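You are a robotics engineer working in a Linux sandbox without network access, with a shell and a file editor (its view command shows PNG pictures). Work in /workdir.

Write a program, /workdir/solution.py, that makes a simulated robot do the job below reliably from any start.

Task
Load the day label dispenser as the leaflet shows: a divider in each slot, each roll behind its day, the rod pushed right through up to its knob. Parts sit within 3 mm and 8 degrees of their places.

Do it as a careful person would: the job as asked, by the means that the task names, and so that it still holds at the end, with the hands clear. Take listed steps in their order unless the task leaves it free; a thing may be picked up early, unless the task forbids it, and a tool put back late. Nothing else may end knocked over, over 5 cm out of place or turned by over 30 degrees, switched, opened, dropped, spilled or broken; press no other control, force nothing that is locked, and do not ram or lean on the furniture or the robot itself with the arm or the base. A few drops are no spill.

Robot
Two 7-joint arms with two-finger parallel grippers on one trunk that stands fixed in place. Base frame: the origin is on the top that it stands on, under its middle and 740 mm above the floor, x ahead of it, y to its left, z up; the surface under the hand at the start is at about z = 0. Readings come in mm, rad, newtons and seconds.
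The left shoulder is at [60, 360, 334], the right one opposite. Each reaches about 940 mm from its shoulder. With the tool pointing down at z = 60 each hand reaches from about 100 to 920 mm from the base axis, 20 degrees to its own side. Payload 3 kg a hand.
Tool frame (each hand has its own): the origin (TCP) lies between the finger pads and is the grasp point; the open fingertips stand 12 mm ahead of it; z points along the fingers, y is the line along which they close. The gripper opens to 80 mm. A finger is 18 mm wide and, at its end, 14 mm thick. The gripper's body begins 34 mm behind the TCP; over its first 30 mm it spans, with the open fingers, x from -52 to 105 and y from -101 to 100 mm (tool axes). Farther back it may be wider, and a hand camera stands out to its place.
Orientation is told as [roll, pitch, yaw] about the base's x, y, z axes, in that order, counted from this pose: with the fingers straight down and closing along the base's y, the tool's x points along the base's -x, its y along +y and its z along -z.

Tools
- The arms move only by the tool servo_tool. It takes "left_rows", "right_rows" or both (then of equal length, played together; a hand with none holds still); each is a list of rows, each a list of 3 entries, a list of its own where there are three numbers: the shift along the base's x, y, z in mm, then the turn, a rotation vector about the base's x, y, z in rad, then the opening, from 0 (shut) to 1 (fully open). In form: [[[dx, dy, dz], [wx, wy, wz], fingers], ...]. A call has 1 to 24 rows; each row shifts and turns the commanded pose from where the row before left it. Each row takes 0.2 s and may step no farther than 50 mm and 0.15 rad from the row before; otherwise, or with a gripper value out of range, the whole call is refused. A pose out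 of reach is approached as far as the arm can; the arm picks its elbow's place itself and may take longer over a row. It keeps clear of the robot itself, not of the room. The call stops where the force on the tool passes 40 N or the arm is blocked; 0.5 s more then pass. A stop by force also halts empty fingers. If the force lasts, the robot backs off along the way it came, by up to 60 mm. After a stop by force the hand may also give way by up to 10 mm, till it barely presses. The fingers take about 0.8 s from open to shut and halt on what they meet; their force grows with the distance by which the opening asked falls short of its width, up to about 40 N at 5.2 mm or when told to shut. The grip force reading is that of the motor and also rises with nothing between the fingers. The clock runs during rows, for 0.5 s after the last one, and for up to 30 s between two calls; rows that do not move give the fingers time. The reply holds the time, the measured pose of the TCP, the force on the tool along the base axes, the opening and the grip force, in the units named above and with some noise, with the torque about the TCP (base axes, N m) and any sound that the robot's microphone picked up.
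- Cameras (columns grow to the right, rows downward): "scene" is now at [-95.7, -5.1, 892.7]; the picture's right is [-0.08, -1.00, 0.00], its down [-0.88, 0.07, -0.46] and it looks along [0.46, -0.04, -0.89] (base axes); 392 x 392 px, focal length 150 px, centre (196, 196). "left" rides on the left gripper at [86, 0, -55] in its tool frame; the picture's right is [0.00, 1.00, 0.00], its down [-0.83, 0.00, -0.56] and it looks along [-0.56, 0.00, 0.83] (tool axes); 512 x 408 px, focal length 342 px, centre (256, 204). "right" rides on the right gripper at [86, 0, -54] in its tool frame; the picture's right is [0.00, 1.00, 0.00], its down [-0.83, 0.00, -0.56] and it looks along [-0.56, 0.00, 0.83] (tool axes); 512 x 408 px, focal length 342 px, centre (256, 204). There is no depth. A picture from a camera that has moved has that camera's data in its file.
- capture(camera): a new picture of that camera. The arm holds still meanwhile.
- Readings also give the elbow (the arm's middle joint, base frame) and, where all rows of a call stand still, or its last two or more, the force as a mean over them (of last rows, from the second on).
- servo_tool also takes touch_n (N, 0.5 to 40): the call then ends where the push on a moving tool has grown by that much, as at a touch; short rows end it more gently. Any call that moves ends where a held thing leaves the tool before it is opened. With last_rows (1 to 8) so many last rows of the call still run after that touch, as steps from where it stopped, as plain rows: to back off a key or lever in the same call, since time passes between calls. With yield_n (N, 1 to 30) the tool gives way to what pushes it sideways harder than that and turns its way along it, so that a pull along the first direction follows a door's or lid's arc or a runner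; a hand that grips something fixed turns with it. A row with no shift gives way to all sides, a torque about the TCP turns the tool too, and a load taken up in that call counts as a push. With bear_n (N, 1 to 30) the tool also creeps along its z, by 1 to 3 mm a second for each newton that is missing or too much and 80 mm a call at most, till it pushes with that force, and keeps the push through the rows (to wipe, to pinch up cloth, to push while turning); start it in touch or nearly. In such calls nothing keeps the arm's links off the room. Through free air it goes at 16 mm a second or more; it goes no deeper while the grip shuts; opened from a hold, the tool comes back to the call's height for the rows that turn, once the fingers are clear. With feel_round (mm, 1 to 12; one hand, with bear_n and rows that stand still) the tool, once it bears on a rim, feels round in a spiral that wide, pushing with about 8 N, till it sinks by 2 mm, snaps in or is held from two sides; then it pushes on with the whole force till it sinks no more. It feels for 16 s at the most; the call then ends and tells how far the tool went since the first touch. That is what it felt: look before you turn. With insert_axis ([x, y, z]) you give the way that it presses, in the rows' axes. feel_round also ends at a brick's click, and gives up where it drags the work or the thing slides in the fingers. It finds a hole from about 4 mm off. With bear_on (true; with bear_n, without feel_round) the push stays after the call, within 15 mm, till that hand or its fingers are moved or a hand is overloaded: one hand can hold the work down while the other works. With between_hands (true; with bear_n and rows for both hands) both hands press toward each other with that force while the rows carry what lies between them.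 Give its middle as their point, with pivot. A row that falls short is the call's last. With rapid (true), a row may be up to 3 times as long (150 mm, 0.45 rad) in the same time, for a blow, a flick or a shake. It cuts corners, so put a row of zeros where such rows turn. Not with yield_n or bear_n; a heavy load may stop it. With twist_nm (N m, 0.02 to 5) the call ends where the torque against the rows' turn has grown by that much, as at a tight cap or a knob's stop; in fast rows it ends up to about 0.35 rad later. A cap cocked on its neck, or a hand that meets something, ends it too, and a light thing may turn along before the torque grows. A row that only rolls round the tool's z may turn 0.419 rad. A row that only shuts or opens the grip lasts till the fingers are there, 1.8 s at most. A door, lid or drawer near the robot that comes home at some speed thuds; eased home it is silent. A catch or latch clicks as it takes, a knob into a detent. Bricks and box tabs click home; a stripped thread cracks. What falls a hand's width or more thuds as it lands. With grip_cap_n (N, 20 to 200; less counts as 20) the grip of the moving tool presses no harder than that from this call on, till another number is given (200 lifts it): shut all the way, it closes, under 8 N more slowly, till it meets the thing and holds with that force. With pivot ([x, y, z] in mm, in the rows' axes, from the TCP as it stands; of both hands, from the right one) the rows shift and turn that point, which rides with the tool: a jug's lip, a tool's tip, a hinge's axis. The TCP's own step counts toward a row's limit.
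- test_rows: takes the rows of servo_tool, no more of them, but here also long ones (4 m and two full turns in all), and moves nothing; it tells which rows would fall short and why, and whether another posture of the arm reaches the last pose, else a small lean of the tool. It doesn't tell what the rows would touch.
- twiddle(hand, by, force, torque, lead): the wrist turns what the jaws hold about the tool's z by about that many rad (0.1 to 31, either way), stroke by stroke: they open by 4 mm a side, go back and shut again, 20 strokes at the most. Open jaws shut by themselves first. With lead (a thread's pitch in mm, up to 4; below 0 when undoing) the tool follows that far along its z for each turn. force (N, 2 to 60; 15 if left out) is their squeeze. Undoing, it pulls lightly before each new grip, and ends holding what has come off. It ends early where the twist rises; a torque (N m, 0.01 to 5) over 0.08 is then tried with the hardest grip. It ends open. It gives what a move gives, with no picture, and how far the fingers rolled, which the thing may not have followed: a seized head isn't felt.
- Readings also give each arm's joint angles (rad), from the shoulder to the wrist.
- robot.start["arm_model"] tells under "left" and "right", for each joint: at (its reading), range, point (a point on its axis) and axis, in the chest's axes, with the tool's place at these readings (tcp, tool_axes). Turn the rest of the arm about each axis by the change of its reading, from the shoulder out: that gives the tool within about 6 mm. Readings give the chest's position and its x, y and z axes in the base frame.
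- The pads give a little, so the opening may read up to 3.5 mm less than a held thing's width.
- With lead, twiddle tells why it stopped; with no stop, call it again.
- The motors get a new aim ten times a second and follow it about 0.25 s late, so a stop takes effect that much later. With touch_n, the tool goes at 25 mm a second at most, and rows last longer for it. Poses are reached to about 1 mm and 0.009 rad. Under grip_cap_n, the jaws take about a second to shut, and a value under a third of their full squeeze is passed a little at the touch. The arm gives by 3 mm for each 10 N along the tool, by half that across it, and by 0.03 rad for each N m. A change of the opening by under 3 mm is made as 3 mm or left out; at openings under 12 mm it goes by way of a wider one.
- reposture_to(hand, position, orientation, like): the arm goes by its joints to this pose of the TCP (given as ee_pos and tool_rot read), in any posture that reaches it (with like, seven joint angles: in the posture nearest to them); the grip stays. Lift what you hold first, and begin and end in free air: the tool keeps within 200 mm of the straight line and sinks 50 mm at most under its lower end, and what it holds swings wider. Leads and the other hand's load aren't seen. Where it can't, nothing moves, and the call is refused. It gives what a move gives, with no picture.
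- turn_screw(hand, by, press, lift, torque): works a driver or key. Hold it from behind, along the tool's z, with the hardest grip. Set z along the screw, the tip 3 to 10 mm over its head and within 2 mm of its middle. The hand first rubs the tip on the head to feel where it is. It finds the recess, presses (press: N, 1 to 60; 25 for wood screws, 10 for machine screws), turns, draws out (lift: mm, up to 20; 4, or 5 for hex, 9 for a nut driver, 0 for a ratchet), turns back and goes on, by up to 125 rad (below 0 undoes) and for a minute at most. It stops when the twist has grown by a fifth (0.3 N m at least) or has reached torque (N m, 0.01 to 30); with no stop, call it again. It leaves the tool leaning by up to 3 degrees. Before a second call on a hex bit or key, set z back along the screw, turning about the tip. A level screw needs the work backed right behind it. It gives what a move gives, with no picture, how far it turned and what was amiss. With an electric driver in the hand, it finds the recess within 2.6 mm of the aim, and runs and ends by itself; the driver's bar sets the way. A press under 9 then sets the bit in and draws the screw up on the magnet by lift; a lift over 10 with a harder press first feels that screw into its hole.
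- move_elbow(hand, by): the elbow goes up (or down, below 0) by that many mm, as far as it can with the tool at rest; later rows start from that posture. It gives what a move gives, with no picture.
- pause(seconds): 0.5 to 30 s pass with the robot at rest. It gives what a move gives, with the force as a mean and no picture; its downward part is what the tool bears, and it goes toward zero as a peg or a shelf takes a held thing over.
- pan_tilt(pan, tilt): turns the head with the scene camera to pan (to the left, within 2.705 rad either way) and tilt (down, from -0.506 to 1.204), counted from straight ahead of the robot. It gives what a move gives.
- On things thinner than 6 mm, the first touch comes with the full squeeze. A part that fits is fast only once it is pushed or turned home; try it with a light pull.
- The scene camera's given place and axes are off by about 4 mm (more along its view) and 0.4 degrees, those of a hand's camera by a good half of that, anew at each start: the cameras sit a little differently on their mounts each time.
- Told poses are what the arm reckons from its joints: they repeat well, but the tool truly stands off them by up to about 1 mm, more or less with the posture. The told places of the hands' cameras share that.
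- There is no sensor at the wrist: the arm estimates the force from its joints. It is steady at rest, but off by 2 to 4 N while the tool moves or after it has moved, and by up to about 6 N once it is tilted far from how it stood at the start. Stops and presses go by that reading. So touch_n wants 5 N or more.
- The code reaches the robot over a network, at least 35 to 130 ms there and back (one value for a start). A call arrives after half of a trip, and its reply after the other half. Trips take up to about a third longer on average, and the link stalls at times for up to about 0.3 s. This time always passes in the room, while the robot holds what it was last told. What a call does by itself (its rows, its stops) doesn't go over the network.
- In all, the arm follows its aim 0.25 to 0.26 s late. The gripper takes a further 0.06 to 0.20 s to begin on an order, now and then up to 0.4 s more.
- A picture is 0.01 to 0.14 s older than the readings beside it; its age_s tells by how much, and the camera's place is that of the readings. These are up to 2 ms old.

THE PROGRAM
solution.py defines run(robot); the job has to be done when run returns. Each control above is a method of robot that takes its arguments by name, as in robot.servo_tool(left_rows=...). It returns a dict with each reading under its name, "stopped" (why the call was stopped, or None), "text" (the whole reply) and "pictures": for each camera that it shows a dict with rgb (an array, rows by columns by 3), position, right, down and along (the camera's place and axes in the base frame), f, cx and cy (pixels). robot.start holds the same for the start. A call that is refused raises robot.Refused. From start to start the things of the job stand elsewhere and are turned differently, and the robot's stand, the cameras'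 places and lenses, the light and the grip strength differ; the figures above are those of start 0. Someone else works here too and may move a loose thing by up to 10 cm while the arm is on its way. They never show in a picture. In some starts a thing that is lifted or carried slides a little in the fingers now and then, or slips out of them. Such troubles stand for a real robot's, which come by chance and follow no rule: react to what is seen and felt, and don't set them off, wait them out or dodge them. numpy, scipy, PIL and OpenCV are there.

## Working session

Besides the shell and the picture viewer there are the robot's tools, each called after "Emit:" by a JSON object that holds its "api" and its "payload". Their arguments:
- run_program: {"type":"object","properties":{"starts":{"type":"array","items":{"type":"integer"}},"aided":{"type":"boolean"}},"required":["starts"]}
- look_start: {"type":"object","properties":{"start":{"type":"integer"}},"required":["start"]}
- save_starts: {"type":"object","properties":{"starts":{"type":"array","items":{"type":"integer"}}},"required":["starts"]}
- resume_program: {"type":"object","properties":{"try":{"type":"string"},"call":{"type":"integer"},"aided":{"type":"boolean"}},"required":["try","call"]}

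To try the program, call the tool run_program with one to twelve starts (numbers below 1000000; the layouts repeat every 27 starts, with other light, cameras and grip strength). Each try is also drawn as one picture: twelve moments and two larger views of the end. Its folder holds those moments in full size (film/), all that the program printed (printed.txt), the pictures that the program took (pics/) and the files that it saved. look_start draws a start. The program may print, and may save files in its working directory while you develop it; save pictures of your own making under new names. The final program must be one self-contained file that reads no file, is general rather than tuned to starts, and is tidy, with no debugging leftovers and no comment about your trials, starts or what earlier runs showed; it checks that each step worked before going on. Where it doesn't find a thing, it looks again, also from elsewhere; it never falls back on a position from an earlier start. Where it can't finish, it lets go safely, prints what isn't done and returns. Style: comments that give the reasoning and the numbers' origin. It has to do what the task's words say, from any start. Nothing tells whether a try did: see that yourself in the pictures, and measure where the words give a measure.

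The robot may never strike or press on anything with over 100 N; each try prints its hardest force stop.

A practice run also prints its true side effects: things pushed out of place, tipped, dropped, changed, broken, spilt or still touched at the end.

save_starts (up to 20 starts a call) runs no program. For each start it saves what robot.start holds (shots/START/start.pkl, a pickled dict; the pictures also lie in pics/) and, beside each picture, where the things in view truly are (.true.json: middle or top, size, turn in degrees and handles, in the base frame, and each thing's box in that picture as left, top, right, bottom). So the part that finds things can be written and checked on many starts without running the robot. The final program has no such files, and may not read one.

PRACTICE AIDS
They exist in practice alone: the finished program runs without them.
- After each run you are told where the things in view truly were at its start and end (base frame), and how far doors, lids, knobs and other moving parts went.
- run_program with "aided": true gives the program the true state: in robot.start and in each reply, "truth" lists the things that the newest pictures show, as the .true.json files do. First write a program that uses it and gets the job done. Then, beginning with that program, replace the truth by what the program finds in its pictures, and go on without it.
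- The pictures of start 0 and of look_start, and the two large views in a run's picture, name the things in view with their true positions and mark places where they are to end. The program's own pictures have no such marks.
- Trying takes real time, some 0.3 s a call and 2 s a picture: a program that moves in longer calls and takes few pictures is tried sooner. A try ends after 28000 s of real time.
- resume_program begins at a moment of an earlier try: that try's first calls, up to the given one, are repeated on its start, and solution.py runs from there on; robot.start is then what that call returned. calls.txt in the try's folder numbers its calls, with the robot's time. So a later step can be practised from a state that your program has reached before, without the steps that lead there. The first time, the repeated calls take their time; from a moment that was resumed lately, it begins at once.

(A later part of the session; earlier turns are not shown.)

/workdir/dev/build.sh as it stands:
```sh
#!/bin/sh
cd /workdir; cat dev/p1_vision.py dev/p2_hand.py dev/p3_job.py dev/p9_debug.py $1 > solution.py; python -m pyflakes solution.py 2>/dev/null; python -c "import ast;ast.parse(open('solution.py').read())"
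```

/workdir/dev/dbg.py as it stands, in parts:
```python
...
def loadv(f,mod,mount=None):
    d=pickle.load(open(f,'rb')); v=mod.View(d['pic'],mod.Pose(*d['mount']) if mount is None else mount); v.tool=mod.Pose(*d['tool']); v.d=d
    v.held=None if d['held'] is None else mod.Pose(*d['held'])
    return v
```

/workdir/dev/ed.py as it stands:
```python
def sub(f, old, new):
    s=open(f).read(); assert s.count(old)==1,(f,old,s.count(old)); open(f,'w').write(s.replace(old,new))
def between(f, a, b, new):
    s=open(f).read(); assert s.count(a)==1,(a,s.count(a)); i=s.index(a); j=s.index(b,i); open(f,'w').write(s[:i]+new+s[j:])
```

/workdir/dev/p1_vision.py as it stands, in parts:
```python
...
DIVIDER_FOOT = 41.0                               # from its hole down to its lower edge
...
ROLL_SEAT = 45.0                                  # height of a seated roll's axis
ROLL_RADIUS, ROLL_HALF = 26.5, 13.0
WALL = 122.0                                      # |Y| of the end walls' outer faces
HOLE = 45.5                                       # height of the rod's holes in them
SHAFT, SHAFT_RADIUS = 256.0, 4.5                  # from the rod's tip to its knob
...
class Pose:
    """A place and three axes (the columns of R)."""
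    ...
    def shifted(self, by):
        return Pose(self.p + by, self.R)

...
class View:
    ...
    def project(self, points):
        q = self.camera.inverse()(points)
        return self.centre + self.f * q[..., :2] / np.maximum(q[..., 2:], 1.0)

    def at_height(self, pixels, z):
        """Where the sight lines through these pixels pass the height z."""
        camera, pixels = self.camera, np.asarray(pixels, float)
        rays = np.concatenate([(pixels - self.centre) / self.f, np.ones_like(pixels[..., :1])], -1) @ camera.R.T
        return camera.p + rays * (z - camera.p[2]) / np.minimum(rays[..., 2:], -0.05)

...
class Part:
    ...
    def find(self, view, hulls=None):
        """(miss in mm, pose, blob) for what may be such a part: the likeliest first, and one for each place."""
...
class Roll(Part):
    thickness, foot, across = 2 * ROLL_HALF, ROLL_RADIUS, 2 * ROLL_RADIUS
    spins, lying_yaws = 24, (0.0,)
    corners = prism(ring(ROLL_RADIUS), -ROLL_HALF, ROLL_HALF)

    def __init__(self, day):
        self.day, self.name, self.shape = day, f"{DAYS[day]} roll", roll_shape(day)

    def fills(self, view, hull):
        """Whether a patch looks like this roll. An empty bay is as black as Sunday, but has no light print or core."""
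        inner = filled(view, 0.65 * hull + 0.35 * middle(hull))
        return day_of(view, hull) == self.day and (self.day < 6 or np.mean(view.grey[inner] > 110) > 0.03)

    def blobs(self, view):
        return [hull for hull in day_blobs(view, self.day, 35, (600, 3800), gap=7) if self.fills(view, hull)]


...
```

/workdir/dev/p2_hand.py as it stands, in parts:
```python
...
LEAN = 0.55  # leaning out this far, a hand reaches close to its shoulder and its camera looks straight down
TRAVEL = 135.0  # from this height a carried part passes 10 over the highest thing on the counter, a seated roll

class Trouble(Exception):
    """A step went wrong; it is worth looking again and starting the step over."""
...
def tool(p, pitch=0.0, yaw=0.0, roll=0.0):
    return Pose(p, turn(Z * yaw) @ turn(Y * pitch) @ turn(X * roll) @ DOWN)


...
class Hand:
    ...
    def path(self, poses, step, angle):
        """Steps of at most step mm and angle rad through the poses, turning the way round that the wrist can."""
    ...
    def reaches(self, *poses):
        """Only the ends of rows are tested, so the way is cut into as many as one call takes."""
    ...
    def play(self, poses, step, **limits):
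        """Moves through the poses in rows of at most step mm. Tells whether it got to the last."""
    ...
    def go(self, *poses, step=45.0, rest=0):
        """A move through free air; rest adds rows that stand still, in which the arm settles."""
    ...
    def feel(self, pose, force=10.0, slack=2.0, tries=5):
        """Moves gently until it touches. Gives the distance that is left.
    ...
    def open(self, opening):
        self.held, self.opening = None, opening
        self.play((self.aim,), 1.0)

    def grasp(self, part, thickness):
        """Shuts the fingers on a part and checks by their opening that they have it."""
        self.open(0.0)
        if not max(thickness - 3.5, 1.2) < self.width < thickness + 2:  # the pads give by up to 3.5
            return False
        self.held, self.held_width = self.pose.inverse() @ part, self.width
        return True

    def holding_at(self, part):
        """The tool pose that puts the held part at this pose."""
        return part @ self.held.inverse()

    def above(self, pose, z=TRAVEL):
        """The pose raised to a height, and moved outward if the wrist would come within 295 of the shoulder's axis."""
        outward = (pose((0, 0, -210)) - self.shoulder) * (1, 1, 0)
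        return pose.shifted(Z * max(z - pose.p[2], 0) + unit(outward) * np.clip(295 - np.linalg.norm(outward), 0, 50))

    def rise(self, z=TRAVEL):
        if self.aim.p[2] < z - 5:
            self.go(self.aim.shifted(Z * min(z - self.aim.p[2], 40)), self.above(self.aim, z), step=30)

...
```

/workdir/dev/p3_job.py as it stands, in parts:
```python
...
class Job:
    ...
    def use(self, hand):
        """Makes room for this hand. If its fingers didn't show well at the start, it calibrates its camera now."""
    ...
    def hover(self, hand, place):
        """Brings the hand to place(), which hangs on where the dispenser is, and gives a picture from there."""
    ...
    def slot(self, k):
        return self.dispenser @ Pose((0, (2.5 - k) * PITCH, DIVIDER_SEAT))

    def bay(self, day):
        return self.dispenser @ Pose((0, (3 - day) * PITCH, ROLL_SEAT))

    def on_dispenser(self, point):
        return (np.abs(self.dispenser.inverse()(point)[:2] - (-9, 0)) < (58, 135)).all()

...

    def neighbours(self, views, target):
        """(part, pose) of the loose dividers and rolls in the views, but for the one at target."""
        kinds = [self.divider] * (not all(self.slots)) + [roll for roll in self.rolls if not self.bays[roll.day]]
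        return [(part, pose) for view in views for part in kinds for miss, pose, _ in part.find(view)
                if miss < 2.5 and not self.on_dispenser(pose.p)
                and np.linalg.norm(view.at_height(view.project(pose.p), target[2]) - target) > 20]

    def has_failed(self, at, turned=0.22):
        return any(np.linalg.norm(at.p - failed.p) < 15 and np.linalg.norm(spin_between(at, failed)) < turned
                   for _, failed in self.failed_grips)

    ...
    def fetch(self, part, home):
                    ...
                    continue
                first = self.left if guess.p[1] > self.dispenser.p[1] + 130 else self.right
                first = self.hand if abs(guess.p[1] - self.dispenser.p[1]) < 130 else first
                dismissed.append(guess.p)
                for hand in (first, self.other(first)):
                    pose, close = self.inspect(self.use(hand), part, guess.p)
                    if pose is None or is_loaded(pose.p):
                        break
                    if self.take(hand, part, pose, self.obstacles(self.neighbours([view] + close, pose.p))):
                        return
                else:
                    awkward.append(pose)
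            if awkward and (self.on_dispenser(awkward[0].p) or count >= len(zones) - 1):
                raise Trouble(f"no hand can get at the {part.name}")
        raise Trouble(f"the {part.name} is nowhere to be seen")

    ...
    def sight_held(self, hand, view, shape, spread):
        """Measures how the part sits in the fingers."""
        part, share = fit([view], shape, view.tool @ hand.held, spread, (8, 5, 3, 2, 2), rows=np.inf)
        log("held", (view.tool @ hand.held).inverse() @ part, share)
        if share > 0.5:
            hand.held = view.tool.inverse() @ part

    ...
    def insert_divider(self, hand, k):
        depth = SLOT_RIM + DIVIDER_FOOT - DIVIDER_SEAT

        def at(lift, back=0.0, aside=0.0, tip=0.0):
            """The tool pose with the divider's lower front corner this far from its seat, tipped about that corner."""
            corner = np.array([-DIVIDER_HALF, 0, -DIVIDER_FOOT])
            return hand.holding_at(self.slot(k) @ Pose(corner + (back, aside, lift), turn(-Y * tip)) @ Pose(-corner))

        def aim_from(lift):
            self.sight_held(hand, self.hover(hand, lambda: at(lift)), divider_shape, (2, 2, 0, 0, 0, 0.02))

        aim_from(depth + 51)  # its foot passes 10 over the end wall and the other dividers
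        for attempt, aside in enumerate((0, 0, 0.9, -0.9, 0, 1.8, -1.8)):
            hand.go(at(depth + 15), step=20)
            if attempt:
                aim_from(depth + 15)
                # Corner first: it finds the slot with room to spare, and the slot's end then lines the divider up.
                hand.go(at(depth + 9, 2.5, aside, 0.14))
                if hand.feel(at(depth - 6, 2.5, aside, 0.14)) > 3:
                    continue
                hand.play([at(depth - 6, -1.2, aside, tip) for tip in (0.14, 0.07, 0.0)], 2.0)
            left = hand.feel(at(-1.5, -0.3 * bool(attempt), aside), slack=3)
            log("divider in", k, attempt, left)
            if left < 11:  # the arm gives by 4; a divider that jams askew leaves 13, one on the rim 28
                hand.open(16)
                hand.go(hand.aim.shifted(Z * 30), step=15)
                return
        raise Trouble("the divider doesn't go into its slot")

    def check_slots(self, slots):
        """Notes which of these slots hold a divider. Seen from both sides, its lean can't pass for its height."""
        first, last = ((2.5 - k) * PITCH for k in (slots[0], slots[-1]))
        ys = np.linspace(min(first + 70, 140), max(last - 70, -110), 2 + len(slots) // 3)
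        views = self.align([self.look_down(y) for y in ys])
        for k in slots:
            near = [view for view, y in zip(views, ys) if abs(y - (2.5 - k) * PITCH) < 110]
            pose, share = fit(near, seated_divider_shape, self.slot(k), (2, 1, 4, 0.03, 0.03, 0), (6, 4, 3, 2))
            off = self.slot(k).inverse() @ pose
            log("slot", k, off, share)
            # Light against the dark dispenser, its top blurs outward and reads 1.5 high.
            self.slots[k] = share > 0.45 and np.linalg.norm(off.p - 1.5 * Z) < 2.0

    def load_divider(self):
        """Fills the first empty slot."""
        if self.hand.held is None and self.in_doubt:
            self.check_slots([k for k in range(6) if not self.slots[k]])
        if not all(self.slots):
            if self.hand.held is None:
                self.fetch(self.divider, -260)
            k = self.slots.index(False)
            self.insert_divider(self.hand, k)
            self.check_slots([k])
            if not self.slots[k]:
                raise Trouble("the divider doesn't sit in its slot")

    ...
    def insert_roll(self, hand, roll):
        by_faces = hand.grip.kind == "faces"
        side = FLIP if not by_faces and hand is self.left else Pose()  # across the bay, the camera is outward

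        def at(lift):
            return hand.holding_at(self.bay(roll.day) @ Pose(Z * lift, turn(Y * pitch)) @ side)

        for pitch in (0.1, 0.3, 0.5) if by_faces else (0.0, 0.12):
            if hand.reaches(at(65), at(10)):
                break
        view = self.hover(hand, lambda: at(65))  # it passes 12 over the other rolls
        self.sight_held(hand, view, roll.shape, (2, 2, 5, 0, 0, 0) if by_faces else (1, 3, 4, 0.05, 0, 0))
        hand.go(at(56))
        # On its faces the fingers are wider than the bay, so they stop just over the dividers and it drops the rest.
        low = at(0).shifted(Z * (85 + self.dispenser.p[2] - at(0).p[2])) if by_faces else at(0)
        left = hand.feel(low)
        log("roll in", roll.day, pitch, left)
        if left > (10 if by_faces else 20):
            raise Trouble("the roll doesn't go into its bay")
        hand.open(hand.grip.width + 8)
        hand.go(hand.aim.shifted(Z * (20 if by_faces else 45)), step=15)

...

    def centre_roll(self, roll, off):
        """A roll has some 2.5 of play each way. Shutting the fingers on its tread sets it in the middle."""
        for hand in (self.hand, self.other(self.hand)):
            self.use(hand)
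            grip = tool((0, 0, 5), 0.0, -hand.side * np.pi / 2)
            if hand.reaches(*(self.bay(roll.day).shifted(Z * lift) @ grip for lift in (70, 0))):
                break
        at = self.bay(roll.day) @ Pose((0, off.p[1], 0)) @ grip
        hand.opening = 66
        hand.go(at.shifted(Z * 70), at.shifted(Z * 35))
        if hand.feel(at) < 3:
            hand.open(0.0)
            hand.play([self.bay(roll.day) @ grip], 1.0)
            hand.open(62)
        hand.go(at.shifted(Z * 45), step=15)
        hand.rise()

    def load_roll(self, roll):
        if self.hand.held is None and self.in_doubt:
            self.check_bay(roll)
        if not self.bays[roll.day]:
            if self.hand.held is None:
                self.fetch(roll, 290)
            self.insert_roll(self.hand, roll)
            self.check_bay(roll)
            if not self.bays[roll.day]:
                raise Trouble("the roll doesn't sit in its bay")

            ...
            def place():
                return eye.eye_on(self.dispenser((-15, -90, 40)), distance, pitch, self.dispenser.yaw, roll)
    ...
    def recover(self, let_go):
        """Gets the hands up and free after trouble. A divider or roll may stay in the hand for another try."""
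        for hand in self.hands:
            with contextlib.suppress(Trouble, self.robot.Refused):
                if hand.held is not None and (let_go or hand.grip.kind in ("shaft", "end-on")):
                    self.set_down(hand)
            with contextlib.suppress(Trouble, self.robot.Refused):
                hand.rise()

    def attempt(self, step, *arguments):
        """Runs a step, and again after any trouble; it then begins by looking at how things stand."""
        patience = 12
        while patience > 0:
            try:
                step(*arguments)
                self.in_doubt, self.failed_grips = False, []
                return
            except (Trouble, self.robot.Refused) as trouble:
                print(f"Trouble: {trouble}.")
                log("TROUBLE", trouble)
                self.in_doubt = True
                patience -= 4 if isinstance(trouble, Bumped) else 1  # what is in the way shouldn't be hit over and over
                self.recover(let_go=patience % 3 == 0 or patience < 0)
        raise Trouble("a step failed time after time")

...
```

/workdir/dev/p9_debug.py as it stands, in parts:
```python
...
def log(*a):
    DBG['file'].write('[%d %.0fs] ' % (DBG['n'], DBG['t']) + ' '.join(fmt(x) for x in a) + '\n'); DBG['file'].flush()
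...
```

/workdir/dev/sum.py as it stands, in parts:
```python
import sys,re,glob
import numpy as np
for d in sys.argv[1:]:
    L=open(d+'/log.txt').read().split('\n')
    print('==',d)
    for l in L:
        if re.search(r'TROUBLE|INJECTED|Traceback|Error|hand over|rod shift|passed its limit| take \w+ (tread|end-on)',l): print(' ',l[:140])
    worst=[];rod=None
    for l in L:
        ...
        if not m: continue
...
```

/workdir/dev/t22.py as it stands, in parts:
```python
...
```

```bash
cd /workdir; sed -n 68,78p runs/031_start124/log.txt; ls runs/031_start124/v1[89]*; cat > dev/t24.py <<'E'
import sys,types,numpy as np
sys.path.insert(0,'dev')
import dbg
mod=types.ModuleType('m'); exec(''.join(open('dev/'+f).read() for f in ('p1_vision.py','p2_hand.py','p3_job.py')),mod.__dict__)
np.set_printoptions(suppress=True,precision=1)
vs=[dbg.loadv(f,mod) for f in sys.argv[1:]]
target=np.array([233.8,185.7,32])
for v in vs:
    print(v.camera.p)
    for d in range(1,7):
        part=mod.Roll(d)
        for miss,pose,h in part.find(v):
            print(' ',d,round(miss,2),pose.p,pose.R[:,1].round(2),np.linalg.norm(v.at_height(v.project(pose.p),32)-target).round(1))
for t in vs[0].d['truth']:
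    if 'roll' in t['name']: print(t['name'],t['centre'],t['yaw'])
E
python dev/t24.py runs/031_start124/v19[0-6].pkl
```

```text
[172 196s] inspect Monday roll <[358.9  197.85  31.99] [  -0.     -0.   -179.91]> 0.93
[173 196s] take left faces <[370.92 197.87  52.77] [   0.11 -149.94    0.03]> 7.46
[175 200s] felt 1.10
[181 206s] dispenser <[382.04 -82.71  -0.7 ] [0.   0.   2.93]> 1.00
[181 206s] held <[-3.17  0.93 -0.14] [0. 0. 0.]> 0.85
[183 209s] roll in 0 0.10 1.12
[187 212s] dispenser <[382.82 -82.63  -0.92] [0.   0.   2.96]> 1.00
[187 212s] bay 0 <[0.62 0.63 0.  ] [ 0.    0.   -0.17]> 0.58 -2.00 True
[196 219s] inspect Tuesday roll <[233.79 185.69  32.05] [  0.     0.   179.95]> 0.96
[197 219s] take left tread <[235.09 185.69  36.88] [ 119.2  -119.29  -15.77]> 6.27
[199 226s] felt 1.83
runs/031_start124/v181.pkl
runs/031_start124/v187.pkl
runs/031_start124/v191.pkl
runs/031_start124/v194.pkl
runs/031_start124/v196.pkl
[320.1 206.7 434.2]
  1 0.39 [234.5 184.9  30.5] [0. 1. 0.] 1.3
  1 11.51 [330.   -7.6  30.5] [-1.  -0.2  0. ] 215.2
  2 0.34 [234.5 302.5  30.5] [0. 1. 0.] 116.4
  2 12.48 [332.7 -37.2  30.5] [-1.  -0.1  0. ] 243.0
  3 0.41 [360.1 134.3  30.5] [0. 1. 0.] 136.1
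  4 0.58 [234.8 245.   30.5] [-0.  1.  0.] 59.2
  5 0.51 [360.4 260.2  30.5] [0. 1. 0.] 146.7
  5 17.76 [423.6 508.2  30.5] [0.1 1.  0. ] 373.0
  6 0.24 [234.6 127.6  30.5] [-0.  1.  0.] 57.8
  6 2.48 [235.3 216.8  30.5] [-0. -1.  0.] 31.1
  6 18.23 [421.9 498.3  30.5] [0.1 1.  0. ] 363.7
[255.8 228.5 238.6]
  1 0.36 [233.9 184.6  30.5] [0. 1. 0.] 0.9
  2 0.57 [233.8 302.7  30.5] [0. 1. 0.] 116.5
  4 0.35 [234.  244.2  30.5] [ 0. -1.  0.] 58.3
  6 0.33 [233.9 127.3  30.5] [ 0. -1.  0.] 57.7
  6 1.64 [233.3 215.   30.5] [-0.1 -1.   0. ] 29.4
  6 3.57 [233.9 127.7  30.5] [0.1 1.  0. ] 57.3
  6 3.73 [234.7 274.   30.5] [ 0. -1.  0.] 88.0
[256.  138.1 238.2]
  1 0.33 [233.9 186.5  30.5] [-0. -1.  0.] 0.5
  2 10.87 [233.6 282.   30.5] [-0.6  0.8  0. ] 95.3
  4 0.59 [233.6 244.6  30.5] [0. 1. 0.] 58.2
  4 3.64 [233.8 245.7  30.5] [0. 1. 0.] 59.2
  6 0.14 [233.4 127.5  30.5] [-0. -1.  0.] 58.2
  6 8.17 [232.8 142.1  17. ] [0. 0. 1.] 43.9
monday label roll [374.0, 16.0, 45.0] -87.0
tuesday label roll [232.0, 186.0, 31.0] -90.0
wednesday label roll [232.0, 302.0, 31.0] -90.0
thursday label roll [357.0, 136.0, 31.0] -90.0
friday label roll [232.0, 244.0, 31.0] -90.0
saturday label roll [357.0, 260.0, 31.0] -90.0
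sunday label roll [232.0, 128.0, 31.0] -90.0
roll divider [377.0, 0.0, 37.0] -87.0
roll divider [380.0, -66.0, 37.0] -87.0
roll divider [382.0, -99.0, 37.0] -87.0
roll divider [386.0, -165.0, 37.0] -87.0
roll divider [378.0, -33.0, 37.0] -87.0
roll divider [384.0, -132.0, 37.0] -87.0
```

```bash
cd /workdir/dev; cp -r /workdir/dev /workdir/dev_bak_1207 2>/dev/null; python - <<'E'
from ed import *
sub('p1_vision.py','''ROLL_RADIUS, ROLL_HALF = 26.5, 13.0
''','''ROLL_RADIUS, ROLL_HALF = 26.5, 13.0
ROLL_FLATS = 20                                   # its tread has flats, and it rolls on until it rests on one
''')
sub('p1_vision.py','spins, lying_yaws = 24, (0.0,)','spins, lying_yaws = ROLL_FLATS, (0.0,)')
sub('p2_hand.py','''TRAVEL = 135.0  # from this height a carried part passes 10 over the highest thing on the counter, a seated roll''',
'''TRAVEL = 145.0  # from this height a carried part passes 20 over a seated roll, the highest thing on the counter''')
between('p3_job.py','    def neighbours(self','    def has_failed','''    def neighbours(self, views, part, place):
        """(part, pose) of the loose dividers and rolls in the views, but for the given part at its place."""
        found = []
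        for other in [self.divider] * (not all(self.slots)) + [roll for roll in self.rolls if not self.bays[roll.day]]:
            seen = [(miss, pose) for view in views for miss, pose, _ in other.find(view)
                    if miss < 2.5 and not self.on_dispenser(pose.p)
                    and np.linalg.norm(view.at_height(view.project(pose.p), place[2]) - place) > 20]
            seen.sort(key=lambda match: match[0])
            # There is one roll of each day; a second match is a shadow or a holder.
            found += [(other, pose) for _, pose in (seen if other is self.divider else seen[:other is not part])]
        return found

''')
sub('p3_job.py','self.neighbours([view] + close, pose.p)','self.neighbours([view] + close, part, pose.p)')
between('p3_job.py','        aim_from(depth + 51)','    def check_slots','''        aim_from(depth + 60)  # its foot passes 20 over the end wall and the other dividers
        for attempt, aside in enumerate((0, 0, 0.9, -0.9, 0, 1.8, -1.8)):
            hand.go(at(depth + 20), step=20)
            if attempt:
                aim_from(depth + 20)
                # Corner first: it finds the slot with room to spare, and the slot's end then lines the divider up.
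                hand.go(at(depth + 9, 2.5, aside, 0.14))
                if hand.feel(at(depth - 6, 2.5, aside, 0.14)) > 3:
                    continue
                hand.play([at(depth - 6, -1.2, aside, tip) for tip in (0.14, 0.07, 0.0)], 2.0)
            left = hand.feel(at(-1.5, -0.3 * bool(attempt), aside), slack=3)
            log("divider in", k, attempt, left)
            if left < depth - 6:  # well past the rim; it stops short by as much as it has slid down in the fingers
                hand.open(16)
                hand.go(hand.aim.shifted(Z * 30), step=15)
                return
            # The camera sees it edge-on and can't tell such a slide, but the touch on the rim does.
            if left > depth + 5:
                hand.held = hand.held @ Pose(-Z * (left - depth - 2))
        raise Trouble("the divider doesn't go into its slot")

    def regrip_divider(self, hand):
        """Stands the held divider on the counter, which squares it, and grips it afresh. It can't fall meanwhile."""
        pose = self.dispenser @ Pose((-125, 0, DIVIDER_FOOT))
        at = pose @ hand.grip.pose
        hand.go(hand.above(at), at.shifted(Z * 30), step=30)
        hand.feel(at.shifted(-Z * 2), 6)
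        hand.open(12)
        hand.go(at, step=5)
        if not hand.grasp(pose, hand.grip.width):
            raise Trouble("the fingers missed the divider")
        hand.rise()

''')
sub('p3_job.py','''        if self.hand.held is None and self.in_doubt:
            self.check_slots([k for k in range(6) if not self.slots[k]])
''','''        if self.hand.held is not None:
            self.regrip_divider(self.hand)
        elif self.in_doubt:
            self.check_slots([k for k in range(6) if not self.slots[k]])
''')
between('p3_job.py','        for pitch in (0.1, 0.3, 0.5)','        left = hand.feel(low)','''        # It stood on a flat when it was taken. Set down on one again, it stays where it is put.
        for pitch in np.arange(3) * 2 * np.pi / ROLL_FLATS if by_faces else (0.0, 0.12):
            if hand.reaches(at(72), at(10)):
                break
        view = self.hover(hand, lambda: at(72))  # it passes 20 over the other rolls
        self.sight_held(hand, view, roll.shape, (2, 2, 5, 0, 0, 0) if by_faces else (1, 3, 4, 0.05, 0, 0))
        hand.go(at(56))
        # On its faces the fingers are wider than the bay, so they stop just over the dividers and it drops the rest.
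        low = at(0).shifted(Z * (86.5 + self.dispenser.p[2] - at(0).p[2])) if by_faces else at(0)
''')
between('p3_job.py','    def centre_roll','    def load_roll','''    def centre_roll(self, roll, off):
        """A roll has some 2.5 of play each way. Pushed, it would roll back, so it is lifted by its tread and moved."""
        for hand in (self.hand, self.other(self.hand)):
            self.use(hand)
            grip = tool((0, 0, 5), 0.0, -hand.side * np.pi / 2)
            if hand.reaches(*(self.bay(roll.day).shifted(Z * lift) @ grip for lift in (70, 0))):
                break
        at, home = self.bay(roll.day) @ Pose(off.p * (1, 1, 0)) @ grip, self.bay(roll.day) @ grip
        hand.opening = 66
        hand.go(at.shifted(Z * 70), at.shifted(Z * 35))
        if hand.feel(at) < 3:
            hand.open(0.0)
            hand.play([at.shifted(Z), home.shifted(Z), home, home], 2.0)
            hand.open(62)
        hand.go(home.shifted(Z * 45), step=15)
        hand.rise()

''')
sub('p3_job.py','''                if hand.held is not None and (let_go or hand.grip.kind in ("shaft", "end-on")):''','''                if hand.held is not None and (let_go or hand.grip.kind in ("shaft", "end-on")):''')
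sub('p3_job.py','''                self.recover(let_go=patience % 3 == 0 or patience < 0)''','''                self.recover(let_go=patience <= 0 or patience % 3 == 0 and all(self.slots))''')
E
cd ..; sh dev/build.sh dev/e_q.py; cat dev/e_div.py dev/e_roll.py dev/e_rod.py dev/e_drop.py
```

```text
OFF = 3.0
DROP.update(p=0.5, span=(1.0, 7.5), kinds='d', max=5, seed=3)
def do(self):
    for hand in self.hands: hand.rise(350)
    self.use(self.left); self.use(self.right); self.seek_dispenser()
    while not all(self.slots):
        self.attempt(self.load_divider)
Job.do = do
OFF = 3.0
DROP.update(p=0.75, span=(1.5, 5.5), kinds='ro', max=7, seed=1)
def do(self):
    self.slots = [True] * 6
    for hand in self.hands:
        if hand.width < 79: hand.open(OPEN)
    self.use(self.left); self.use(self.right); self.seek_dispenser()
    for roll in self.rolls:
        self.attempt(self.load_roll, roll)
Job.do = do
OFF = 3.0
DROP.update(p=0.85, span=(0.8, 9), kinds='x', max=5, seed=2)
def do(self):
    self.slots = [True] * 6; self.bays = [True] * 7
    for hand in self.hands:
        if hand.width < 79: hand.open(OPEN)
    self.use(self.left); self.use(self.right); self.seek_dispenser()
    self.attempt(self.load_rod)
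Job.do = do
OFF = 3.0
DROP.update(p=0.3, span=(0.5, 6.5), kinds='rx', max=3)
```

```bash
cd /workdir; cat > dev/e_slide.py <<'E'
OFF = 3.0
_take = Job.take; CNT = {'n': 0, 'ins': 0, 'rim': 0}
def take(self, hand, part, pose, obstacles):
    CNT['n'] += 1
    if part is self.divider and CNT['n'] in (1, 2, 3, 4): pose = pose.shifted(Z * (11, 11, 6, 10)[CNT['n'] - 1]); log('INJECTED slide')
    if part is not self.divider and part.day in (1, 4): pose = pose.shifted(Z * 6); log('INJECTED slide')
    return _take(self, hand, part, pose, obstacles)
Job.take = take
_ins = Job.insert_divider
def ins(self, hand, k):
    CNT['ins'] += 1
    if CNT['ins'] in (4, 6): hand.go(hand.holding_at(self.slot(k).shifted(Z * 86))); raise Trouble('injected')
    CNT['rim'] = CNT['ins'] in (2, 3)
    return _ins(self, hand, k)
Job.insert_divider = ins
_sh = Job.sight_held
def sh(self, hand, *a):
    _sh(self, hand, *a)
    if CNT['rim']: CNT['rim'] = 0; hand.held = hand.held @ Pose(Y * 3); log('INJECTED aside')
Job.sight_held = sh
E
sh dev/build.sh dev/e_slide.py
```

```text
(no output)
```

Emit:
{"api": "run_program", "payload": {"starts": [124,108,15,21], "aided": true}}

```text
start 124: the program ran to its end; ended at 589 s after 481 calls; force stops 0; side effects: none; picture: runs/032_start124/film.png
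truly, at the start (base frame, mm): day label dispenser middle [373.0, -83.0, 33.0], turned -87.0 degrees; monday label roll middle [357.0, 198.0, 31.0], turned -90.0 degrees; tuesday label roll middle [232.0, 186.0, 31.0], turned -90.0 degrees; wednesday label roll middle [232.0, 302.0, 31.0], turned -90.0 degrees; thursday label roll middle [357.0, 136.0, 31.0], turned -90.0 degrees; friday label roll middle [232.0, 244.0, 31.0], turned -90.0 degrees; saturday label roll middle [357.0, 260.0, 31.0], turned -90.0 degrees; sunday label roll middle [232.0, 128.0, 31.0], turned -90.0 degrees; roll divider middle [232.0, -295.0, 36.0], turned -90.0 degrees; roll divider middle [232.0, -345.0, 36.0], turned -90.0 degrees; roll divider middle [232.0, -395.0, 36.0], turned -90.0 degrees; roll divider middle [347.0, -295.0, 36.0], turned -90.0 degrees; roll divider middle [347.0, -345.0, 36.0], turned -90.0 degrees; roll divider middle [347.0, -395.0, 36.0], turned -90.0 degrees; dispenser rod middle [327.0, -470.0, 18.0], turned 180.0 degrees; day label leaflet middle [597.0, -90.0, 133.0], turned -90.0 degrees
truly, at the end (base frame, mm): day label dispenser middle [373.0, -83.0, 33.0], turned -87.0 degrees; monday label roll middle [376.0, 16.0, 45.0], turned -87.0 degrees; tuesday label roll middle [379.0, -18.0, 45.0], turned -87.0 degrees; wednesday label roll middle [382.0, -50.0, 45.0], turned -87.0 degrees; thursday label roll middle [383.0, -83.0, 45.0], turned -87.0 degrees; friday label roll middle [384.0, -115.0, 45.0], turned -87.0 degrees; saturday label roll middle [387.0, -149.0, 45.0], turned -87.0 degrees; sunday label roll middle [387.0, -181.0, 45.0], turned -87.0 degrees; roll divider middle [380.0, -66.0, 37.0], turned -87.0 degrees; roll divider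 middle [381.0, -99.0, 37.0], turned -87.0 degrees; roll divider middle [386.0, -165.0, 37.0], turned -87.0 degrees; roll divider middle [383.0, -132.0, 37.0], turned -87.0 degrees; dispenser rod middle [381.0, -90.0, 44.0], turned -87.0 degrees; black divider tray middle [327.0, -395.0, 10.0], turned -90.0 degrees; white roll tray middle [327.0, 215.0, 6.0], turned -90.0 degrees
Trouble: injected.
Trouble: injected.
The dispenser is loaded.

start 108: the program ran to its end; ended at 624 s after 548 calls; force stops 0; side effects: none; picture: runs/032_start108/film.png
truly, at the start (base frame, mm): day label dispenser middle [375.0, -80.0, 33.0], turned -88.0 degrees; monday label roll middle [351.0, 199.0, 31.0], turned -90.0 degrees; tuesday label roll middle [226.0, 187.0, 31.0], turned -90.0 degrees; wednesday label roll middle [225.0, 303.0, 31.0], turned -90.0 degrees; thursday label roll middle [351.0, 137.0, 31.0], turned -90.0 degrees; friday label roll middle [226.0, 245.0, 31.0], turned -90.0 degrees; saturday label roll middle [351.0, 261.0, 31.0], turned -90.0 degrees; sunday label roll middle [226.0, 129.0, 31.0], turned -90.0 degrees; roll divider middle [232.0, -295.0, 36.0], turned -90.0 degrees; roll divider middle [232.0, -345.0, 36.0], turned -90.0 degrees; roll divider middle [232.0, -395.0, 36.0], turned -90.0 degrees; roll divider middle [347.0, -395.0, 36.0], turned -90.0 degrees; dispenser rod middle [327.0, -470.0, 18.0], turned 180.0 degrees; day label leaflet middle [597.0, -90.0, 133.0], turned -90.0 degrees; black divider tray middle [327.0, -395.0, 10.0], turned -90.0 degrees; white roll tray middle [321.0, 216.0, 6.0], turned -90.0 degrees
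truly, at the end (base frame, mm): day label dispenser middle [375.0, -80.0, 33.0], turned -88.0 degrees; monday label roll middle [381.0, 19.0, 45.0], turned -88.0 degrees; tuesday label roll middle [381.0, -16.0, 45.0], turned -88.0 degrees; wednesday label roll middle [383.0, -47.0, 45.0], turned -88.0 degrees; thursday label roll middle [383.0, -80.0, 45.0], turned -88.0 degrees; friday label roll middle [384.0, -113.0, 45.0], turned -88.0 degrees; saturday label roll middle [385.0, -146.0, 45.0], turned -88.0 degrees; sunday label roll middle [385.0, -178.0, 45.0], turned -88.0 degrees; roll divider middle [382.0, -64.0, 37.0], turned -88.0 degrees; roll divider middle [383.0, -97.0, 37.0], turned -88.0 degrees; roll divider middle [385.0, -163.0, 37.0], turned -88.0 degrees; roll divider middle [385.0, -129.0, 37.0], turned -88.0 degrees; dispenser rod middle [383.0, -87.0, 44.0], turned -89.0 degrees; black divider tray middle [327.0, -395.0, 10.0], turned -90.0 degrees; white roll tray middle [321.0, 216.0, 6.0], turned -90.0 degrees
Trouble: the divider doesn't go into its slot.
Trouble: the part slipped out of the fingers.
Trouble: injected.
Trouble: injected.
Trouble: the part slipped out of the fingers.
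The dispenser is loaded.

start 15: the program ran to its end; ended at 511 s after 454 calls; force stops 0; side effects: none; picture: runs/032_start15/film.png
truly, at the start (base frame, mm): day label dispenser middle [349.0, -6.0, 33.0], turned -92.0 degrees; monday label roll middle [340.0, 301.0, 31.0], turned -92.0 degrees; tuesday label roll middle [215.0, 293.0, 31.0], turned -92.0 degrees; wednesday label roll middle [218.0, 409.0, 31.0], turned -92.0 degrees; thursday label roll middle [339.0, 239.0, 31.0], turned -92.0 degrees; friday label roll middle [217.0, 351.0, 31.0], turned -92.0 degrees; saturday label roll middle [342.0, 363.0, 31.0], turned -92.0 degrees; sunday label roll middle [214.0, 235.0, 31.0], turned -92.0 degrees; roll divider middle [232.0, -245.0, 36.0], turned -90.0 degrees; roll divider middle [232.0, -295.0, 36.0], turned -90.0 degrees; roll divider middle [347.0, -295.0, 36.0], turned -90.0 degrees; dispenser rod middle [327.0, -370.0, 18.0], turned 180.0 degrees; day label leaflet middle [597.0, 10.0, 133.0], turned -90.0 degrees; white roll tray middle [311.0, 319.0, 6.0], turned -92.0 degrees
truly, at the end (base frame, mm): day label dispenser middle [348.0, -6.0, 33.0], turned -92.0 degrees; monday label roll middle [361.0, 92.0, 45.0], turned -92.0 degrees; tuesday label roll middle [359.0, 58.0, 45.0], turned -92.0 degrees; wednesday label roll middle [357.0, 26.0, 45.0], turned -92.0 degrees; thursday label roll middle [357.0, -6.0, 45.0], turned -93.0 degrees; friday label roll middle [355.0, -40.0, 45.0], turned -93.0 degrees; saturday label roll middle [353.0, -73.0, 45.0], turned -92.0 degrees; sunday label roll middle [353.0, -106.0, 45.0], turned -92.0 degrees; roll divider middle [355.0, -56.0, 37.0], turned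 -92.0 degrees; roll divider middle [357.0, 10.0, 37.0], turned -92.0 degrees; roll divider middle [356.0, -23.0, 37.0], turned -92.0 degrees; roll divider middle [354.0, -89.0, 37.0], turned -92.0 degrees; dispenser rod middle [357.0, -14.0, 44.0], turned -92.0 degrees; white roll tray middle [311.0, 319.0, 6.0], turned -92.0 degrees; black divider tray middle [327.0, -295.0, 10.0], turned -90.0 degrees
Trouble: injected.
Trouble: injected.
The dispenser is loaded.

start 21: the program ran to its end; ended at 480 s after 432 calls; force stops 0; side effects: none; picture: runs/032_start21/film.png
truly, at the start (base frame, mm): day label dispenser middle [297.0, -88.0, 33.0], turned -84.0 degrees; monday label roll middle [357.0, 198.0, 31.0], turned -90.0 degrees; tuesday label roll middle [232.0, 186.0, 31.0], turned -90.0 degrees; wednesday label roll middle [232.0, 302.0, 31.0], turned -90.0 degrees; thursday label roll middle [357.0, 136.0, 31.0], turned -90.0 degrees; friday label roll middle [232.0, 244.0, 31.0], turned -90.0 degrees; saturday label roll middle [355.0, 274.0, 31.0], turned -91.0 degrees; sunday label roll middle [232.0, 128.0, 31.0], turned -90.0 degrees; roll divider middle [232.0, -345.0, 36.0], turned -90.0 degrees; dispenser rod middle [327.0, -470.0, 18.0], turned -180.0 degrees; day label leaflet middle [597.0, -90.0, 133.0], turned -90.0 degrees; black divider tray middle [327.0, -395.0, 10.0], turned -90.0 degrees; white roll tray middle [327.0, 215.0, 6.0], turned -90.0 degrees
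truly, at the end (base frame, mm): day label dispenser middle [297.0, -88.0, 33.0], turned -84.0 degrees; monday label roll middle [294.0, 11.0, 45.0], turned -84.0 degrees; tuesday label roll middle [299.0, -23.0, 45.0], turned -84.0 degrees; wednesday label roll middle [301.0, -55.0, 45.0], turned -85.0 degrees; thursday label roll middle [305.0, -87.0, 45.0], turned -84.0 degrees; friday label roll middle [308.0, -120.0, 45.0], turned -84.0 degrees; saturday label roll middle [314.0, -153.0, 45.0], turned -84.0 degrees; sunday label roll middle [316.0, -185.0, 45.0], turned -84.0 degrees; roll divider middle [307.0, -104.0, 37.0], turned -84.0 degrees; roll divider middle [310.0, -136.0, 37.0], turned -84.0 degrees; roll divider middle [314.0, -169.0, 37.0], turned -84.0 degrees; roll divider middle [304.0, -71.0, 37.0], turned -84.0 degrees; dispenser rod middle [307.0, -94.0, 44.0], turned -84.0 degrees; black divider tray middle [327.0, -395.0, 10.0], turned -90.0 degrees; white roll tray middle [327.0, 215.0, 6.0], turned -90.0 degrees
Trouble: injected.
Trouble: injected.
The dispenser is loaded.
```

```bash
cd /workdir; python dev/sum.py runs/032_*; python dev/t22.py | grep 032_; for d in runs/032_*; do echo $d; grep -E "INJECTED|divider in|TROUBLE|slot " $d/log.txt | cut -c1-90; done; for d in runs/032_*; do echo $d; grep -E "\] bay " $d/log.txt | awk '{printf "%s:%s ", $4, $(NF-1)}'; echo; grep "roll in" $d/log.txt | awk '{printf "%s/%s ", $6, $7}'; echo; done
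```

```text
== runs/032_start108
  [15 17s] INJECTED slide
  [41 48s] INJECTED slide
  [49 59s] INJECTED aside
  [74 82s] INJECTED slide
  [82 94s] INJECTED aside
  [121 130s] TROUBLE the divider doesn't go into its slot
  [123 132s] TROUBLE the part slipped out of the fingers
  [142 148s] INJECTED slide
  [149 162s] TROUBLE injected
  [182 200s] TROUBLE injected
  [257 279s] take left end-on <[  91.22 -164.48   10.31] [  84.35 -141.53   12.75]> 4.19
  [271 311s] hand over <[-1.62 -0.81  0.  ] [-0.29  0.    0.22]> 0.97
  [321 367s] INJECTED slide
  [393 442s] INJECTED slide
  [473 530s] TROUBLE the part slipped out of the fingers
  end [548 624s]   mon 0.7 tue 2.3 wed 0.4 thu 0.9 fri 1.1 sat 1.2 sun 2.4 div 1.2 div 1.5 div 0.8 div 1.7 div 2.0 div 0.6 rod 1.1
== runs/032_start124
  [15 17s] INJECTED slide
  [41 49s] INJECTED slide
  [49 61s] INJECTED aside
  [75 88s] INJECTED slide
  [83 100s] INJECTED aside
  [108 125s] INJECTED slide
  [115 136s] TROUBLE injected
  [148 175s] TROUBLE injected
  [225 258s] INJECTED slide
  [297 333s] INJECTED slide
  end [481 589s]   mon 0.8 tue 1.5 wed 1.9 thu 1.2 fri 0.6 sat 1.7 sun 0.4 div 1.0 div 0.6 div 1.3 div 1.7 div 0.2 div 1.5 rod 1.4
== runs/032_start15
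  [15 18s] INJECTED slide
  [41 48s] INJECTED slide
  [49 60s] INJECTED aside
  [99 109s] INJECTED slide
  [107 121s] INJECTED aside
  [133 146s] INJECTED slide
  [140 158s] TROUBLE injected
  [173 196s] TROUBLE injected
  [249 277s] INJECTED slide
  [321 350s] INJECTED slide
  end [454 510s]   mon 0.9 tue 1.7 wed 1.2 thu 0.3 fri 1.0 sat 1.8 sun 0.9 div 0.3 div 0.5 div 0.4 div 0.2 div 0.4 div 1.2 rod 0.8
== runs/032_start21
  [15 17s] INJECTED slide
  [41 46s] INJECTED slide
  [49 58s] INJECTED aside
  [74 82s] INJECTED slide
  [82 93s] INJECTED aside
  [108 118s] INJECTED slide
  [115 130s] TROUBLE injected
  [148 167s] TROUBLE injected
  [225 246s] INJECTED slide
  [297 318s] INJECTED slide
  end [432 480s]   mon 1.5 tue 1.6 wed 1.6 thu 0.8 fri 1.3 sat 1.3 sun 0.5 div 0.8 div 1.1 div 0.5 div 0.7 div 0.4 rod 0.4
032_start108   div -1.1 rod -1.1   0.6/36   -0.7/36    0.2/34   -0.9/36   -1.1/34   -1.2/36   -2.3/36 
032_start124   div -1.1 rod -1.3  -0.7/36    0.5/36    1.8/38    1.1/36    0.4/36    1.6/36   -0.0/36 
032_start15    div 0.1 rod 0.4   0.7/36   -0.1/36   -1.0/35    0.1/34   -0.7/36   -1.6/36   -0.4/36 
032_start21    div -0.6 rod 0.4  -1.5/38   -0.1/36   -1.5/36   -0.8/36   -1.3/36    1.2/54   -0.1/18 
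runs/032_start108
[15 17s] INJECTED slide
[26 35s] divider in 0 0 14.02
[32 40s] slot 0 <[ 0.76 -0.67  1.47] [-1.92  0.61 -0.  ]> 0.64
[41 48s] INJECTED slide
[49 59s] INJECTED aside
[52 62s] divider in 1 0 38.90
[59 70s] divider in 1 1 2.83
[65 75s] slot 1 <[-0.48 -0.77  1.42] [-2.11  0.24 -0.  ]> 0.66
[74 82s] INJECTED slide
[82 94s] INJECTED aside
[85 98s] divider in 2 0 44.61
[121 130s] TROUBLE the divider doesn't go into its slot
[123 132s] TROUBLE the part slipped out of the fingers
[130 138s] slot 2 <[-1.9   1.03  0.52] [ 1.39  0.44 -0.  ]> 0.34
[130 138s] slot 3 <[ 0.67 -2.1  -0.29] [-1.74  0.08 -0.  ]> 0.35
[130 138s] slot 4 <[3.01 0.06 0.25] [-3.3  -0.14  0.  ]> 0.36
[130 138s] slot 5 <[ 2.56 -0.13  0.23] [ 5.45 -0.14 -0.  ]> 0.36
[142 148s] INJECTED slide
[149 162s] TROUBLE injected
[160 176s] divider in 2 0 0.83
[166 181s] slot 2 <[-0.26 -0.55  1.47] [-2.92  0.51 -0.  ]> 0.62
[182 200s] TROUBLE injected
[193 215s] divider in 3 0 1.35
[199 220s] slot 3 <[-0.5  -0.35  1.49] [-0.79 -0.03 -0.  ]> 0.74
[219 244s] divider in 4 0 3.95
[225 249s] slot 4 <[ 0.6  -0.23  1.42] [-1.69  0.35 -0.  ]> 0.78
[281 326s] divider in 5 0 2.41
[287 331s] slot 5 <[-0.29  0.13  1.76] [-0.26  0.88  0.  ]> 0.60
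[321 367s] INJECTED slide
[393 442s] INJECTED slide
[473 530s] TROUBLE the part slipped out of the fingers
runs/032_start124
[15 17s] INJECTED slide
[26 36s] divider in 0 0 15.15
[32 41s] slot 0 <[0.79 0.07 1.63] [-0.43  0.99 -0.  ]> 0.64
[41 49s] INJECTED slide
[49 61s] INJECTED aside
[52 65s] divider in 1 0 39.56
[60 74s] divider in 1 1 3.07
[66 80s] slot 1 <[-0.3  -0.69  1.76] [-1.57  0.58 -0.  ]> 0.66
[75 88s] INJECTED slide
[83 100s] INJECTED aside
[86 104s] divider in 2 0 34.85
[93 112s] divider in 2 1 2.75
[99 117s] slot 2 <[-0.43 -0.71  1.59] [-1.66  0.46  0.  ]> 0.67
[108 125s] INJECTED slide
[115 136s] TROUBLE injected
[126 151s] divider in 3 0 1.06
[132 156s] slot 3 <[-0.54  0.14  1.62] [ 0.11 -0.34 -0.  ]> 0.63
[148 175s] TROUBLE injected
[159 190s] divider in 4 0 1.37
[165 195s] slot 4 <[-0.31 -0.34  1.64] [-1.8  0.9  0. ]> 0.62
[185 219s] divider in 5 0 3.86
[191 224s] slot 5 <[0.51 0.4  1.67] [0.73 0.63 0.  ]> 0.62
[225 258s] INJECTED slide
[297 333s] INJECTED slide
runs/032_start15
[15 18s] INJECTED slide
[26 34s] divider in 0 0 14.52
[32 40s] slot 0 <[0.55 0.35 1.55] [ 1.72 -0.4   0.  ]> 0.71
[41 48s] INJECTED slide
[49 60s] INJECTED aside
[52 64s] divider in 1 0 39.18
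[84 96s] divider in 1 5 3.44
[90 102s] slot 1 <[ 0.65 -0.62  1.63] [-0.88  0.16 -0.  ]> 0.76
[99 109s] INJECTED slide
[107 121s] INJECTED aside
[110 124s] divider in 2 0 33.92
[118 134s] divider in 2 1 2.95
[124 139s] slot 2 <[-0.06 -0.1   1.44] [1.08 0.56 0.  ]> 0.60
[133 146s] INJECTED slide
[140 158s] TROUBLE injected
[151 173s] divider in 3 0 1.78
[157 178s] slot 3 <[-0.6  -0.57  1.51] [-0.97 -0.44  0.  ]> 0.68
[173 196s] TROUBLE injected
[184 212s] divider in 4 0 1.40
[190 217s] slot 4 <[-0.12 -0.7   1.58] [-2.03  0.12 -0.  ]> 0.65
[209 240s] divider in 5 0 2.70
[215 244s] slot 5 <[-0.03  0.46  1.34] [1.65 0.04 0.  ]> 0.67
[249 277s] INJECTED slide
[321 350s] INJECTED slide
runs/032_start21
[15 17s] INJECTED slide
[26 34s] divider in 0 0 14.83
[32 39s] slot 0 <[ 0.54 -0.49  1.38] [-0.51  0.07  0.  ]> 0.70
[41 46s] INJECTED slide
[49 58s] INJECTED aside
[52 62s] divider in 1 0 39.78
[59 70s] divider in 1 1 2.74
[65 75s] slot 1 <[-0.28 -0.73  1.3 ] [-0.93  0.03  0.  ]> 0.76
[74 82s] INJECTED slide
[82 93s] INJECTED aside
[85 97s] divider in 2 0 34.32
[93 106s] divider in 2 1 3.06
[99 111s] slot 2 <[-0.28 -0.33  1.22] [-1.04  0.68 -0.  ]> 0.65
[108 118s] INJECTED slide
[115 130s] TROUBLE injected
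[126 144s] divider in 3 0 1.78
[132 149s] slot 3 <[-0.28 -0.43  1.27] [-1.39  0.99  0.  ]> 0.67
[148 167s] TROUBLE injected
[159 182s] divider in 4 0 2.38
[165 186s] slot 4 <[-0.03 -0.61  1.12] [-1.54  1.6   0.  ]> 0.62
[185 208s] divider in 5 0 3.24
[191 213s] slot 5 <[0.2  0.6  1.17] [ 1.35  0.36 -0.  ]> 0.72
[225 246s] INJECTED slide
[297 318s] INJECTED slide
runs/032_start108
0:1.12 1:0.12 2:0.75 3:0.38 4:0.50 5:0.25 6:-0.25 0:0.88 1:-0.12 2:0.75 3:0.38 4:0.62 5:-0.25 6:-0.25 
0.00/1.53 0.00/0.72 0.00/0.90 0.00/0.60 0.00/0.52 0.00/0.61 0.00/0.90 
runs/032_start124
0:0.12 1:1.00 2:1.12 3:1.50 4:1.38 5:2.12 6:1.62 0:0.25 1:0.88 2:1.00 2:2.25 2:2.25 3:1.75 3:1.25 4:1.38 5:2.38 5:2.38 5:2.12 6:1.50 
0.00/1.16 0.00/1.76 0.00/1.52 0.00/1.34 0.00/0.44 0.00/0.57 0.00/0.66 
runs/032_start15
0:0.12 1:-0.75 2:-1.12 3:0.62 4:-0.62 5:-0.75 6:0.62 0:-0.12 1:-0.75 2:-1.25 3:0.50 4:-0.75 5:-0.62 6:0.38 
0.00/0.82 0.00/1.81 0.00/1.42 0.00/0.74 0.00/1.37 0.00/0.82 0.00/1.32 
runs/032_start21
0:-1.38 1:-0.62 2:-1.38 3:-0.38 4:-0.62 5:1.00 6:1.00 0:-1.38 1:-0.50 2:-1.38 3:-0.50 4:-0.75 5:1.75 6:1.12 
0.00/1.62 0.00/1.85 0.00/1.34 0.00/0.82 0.00/0.86 0.00/0.85 0.00/1.76 
```

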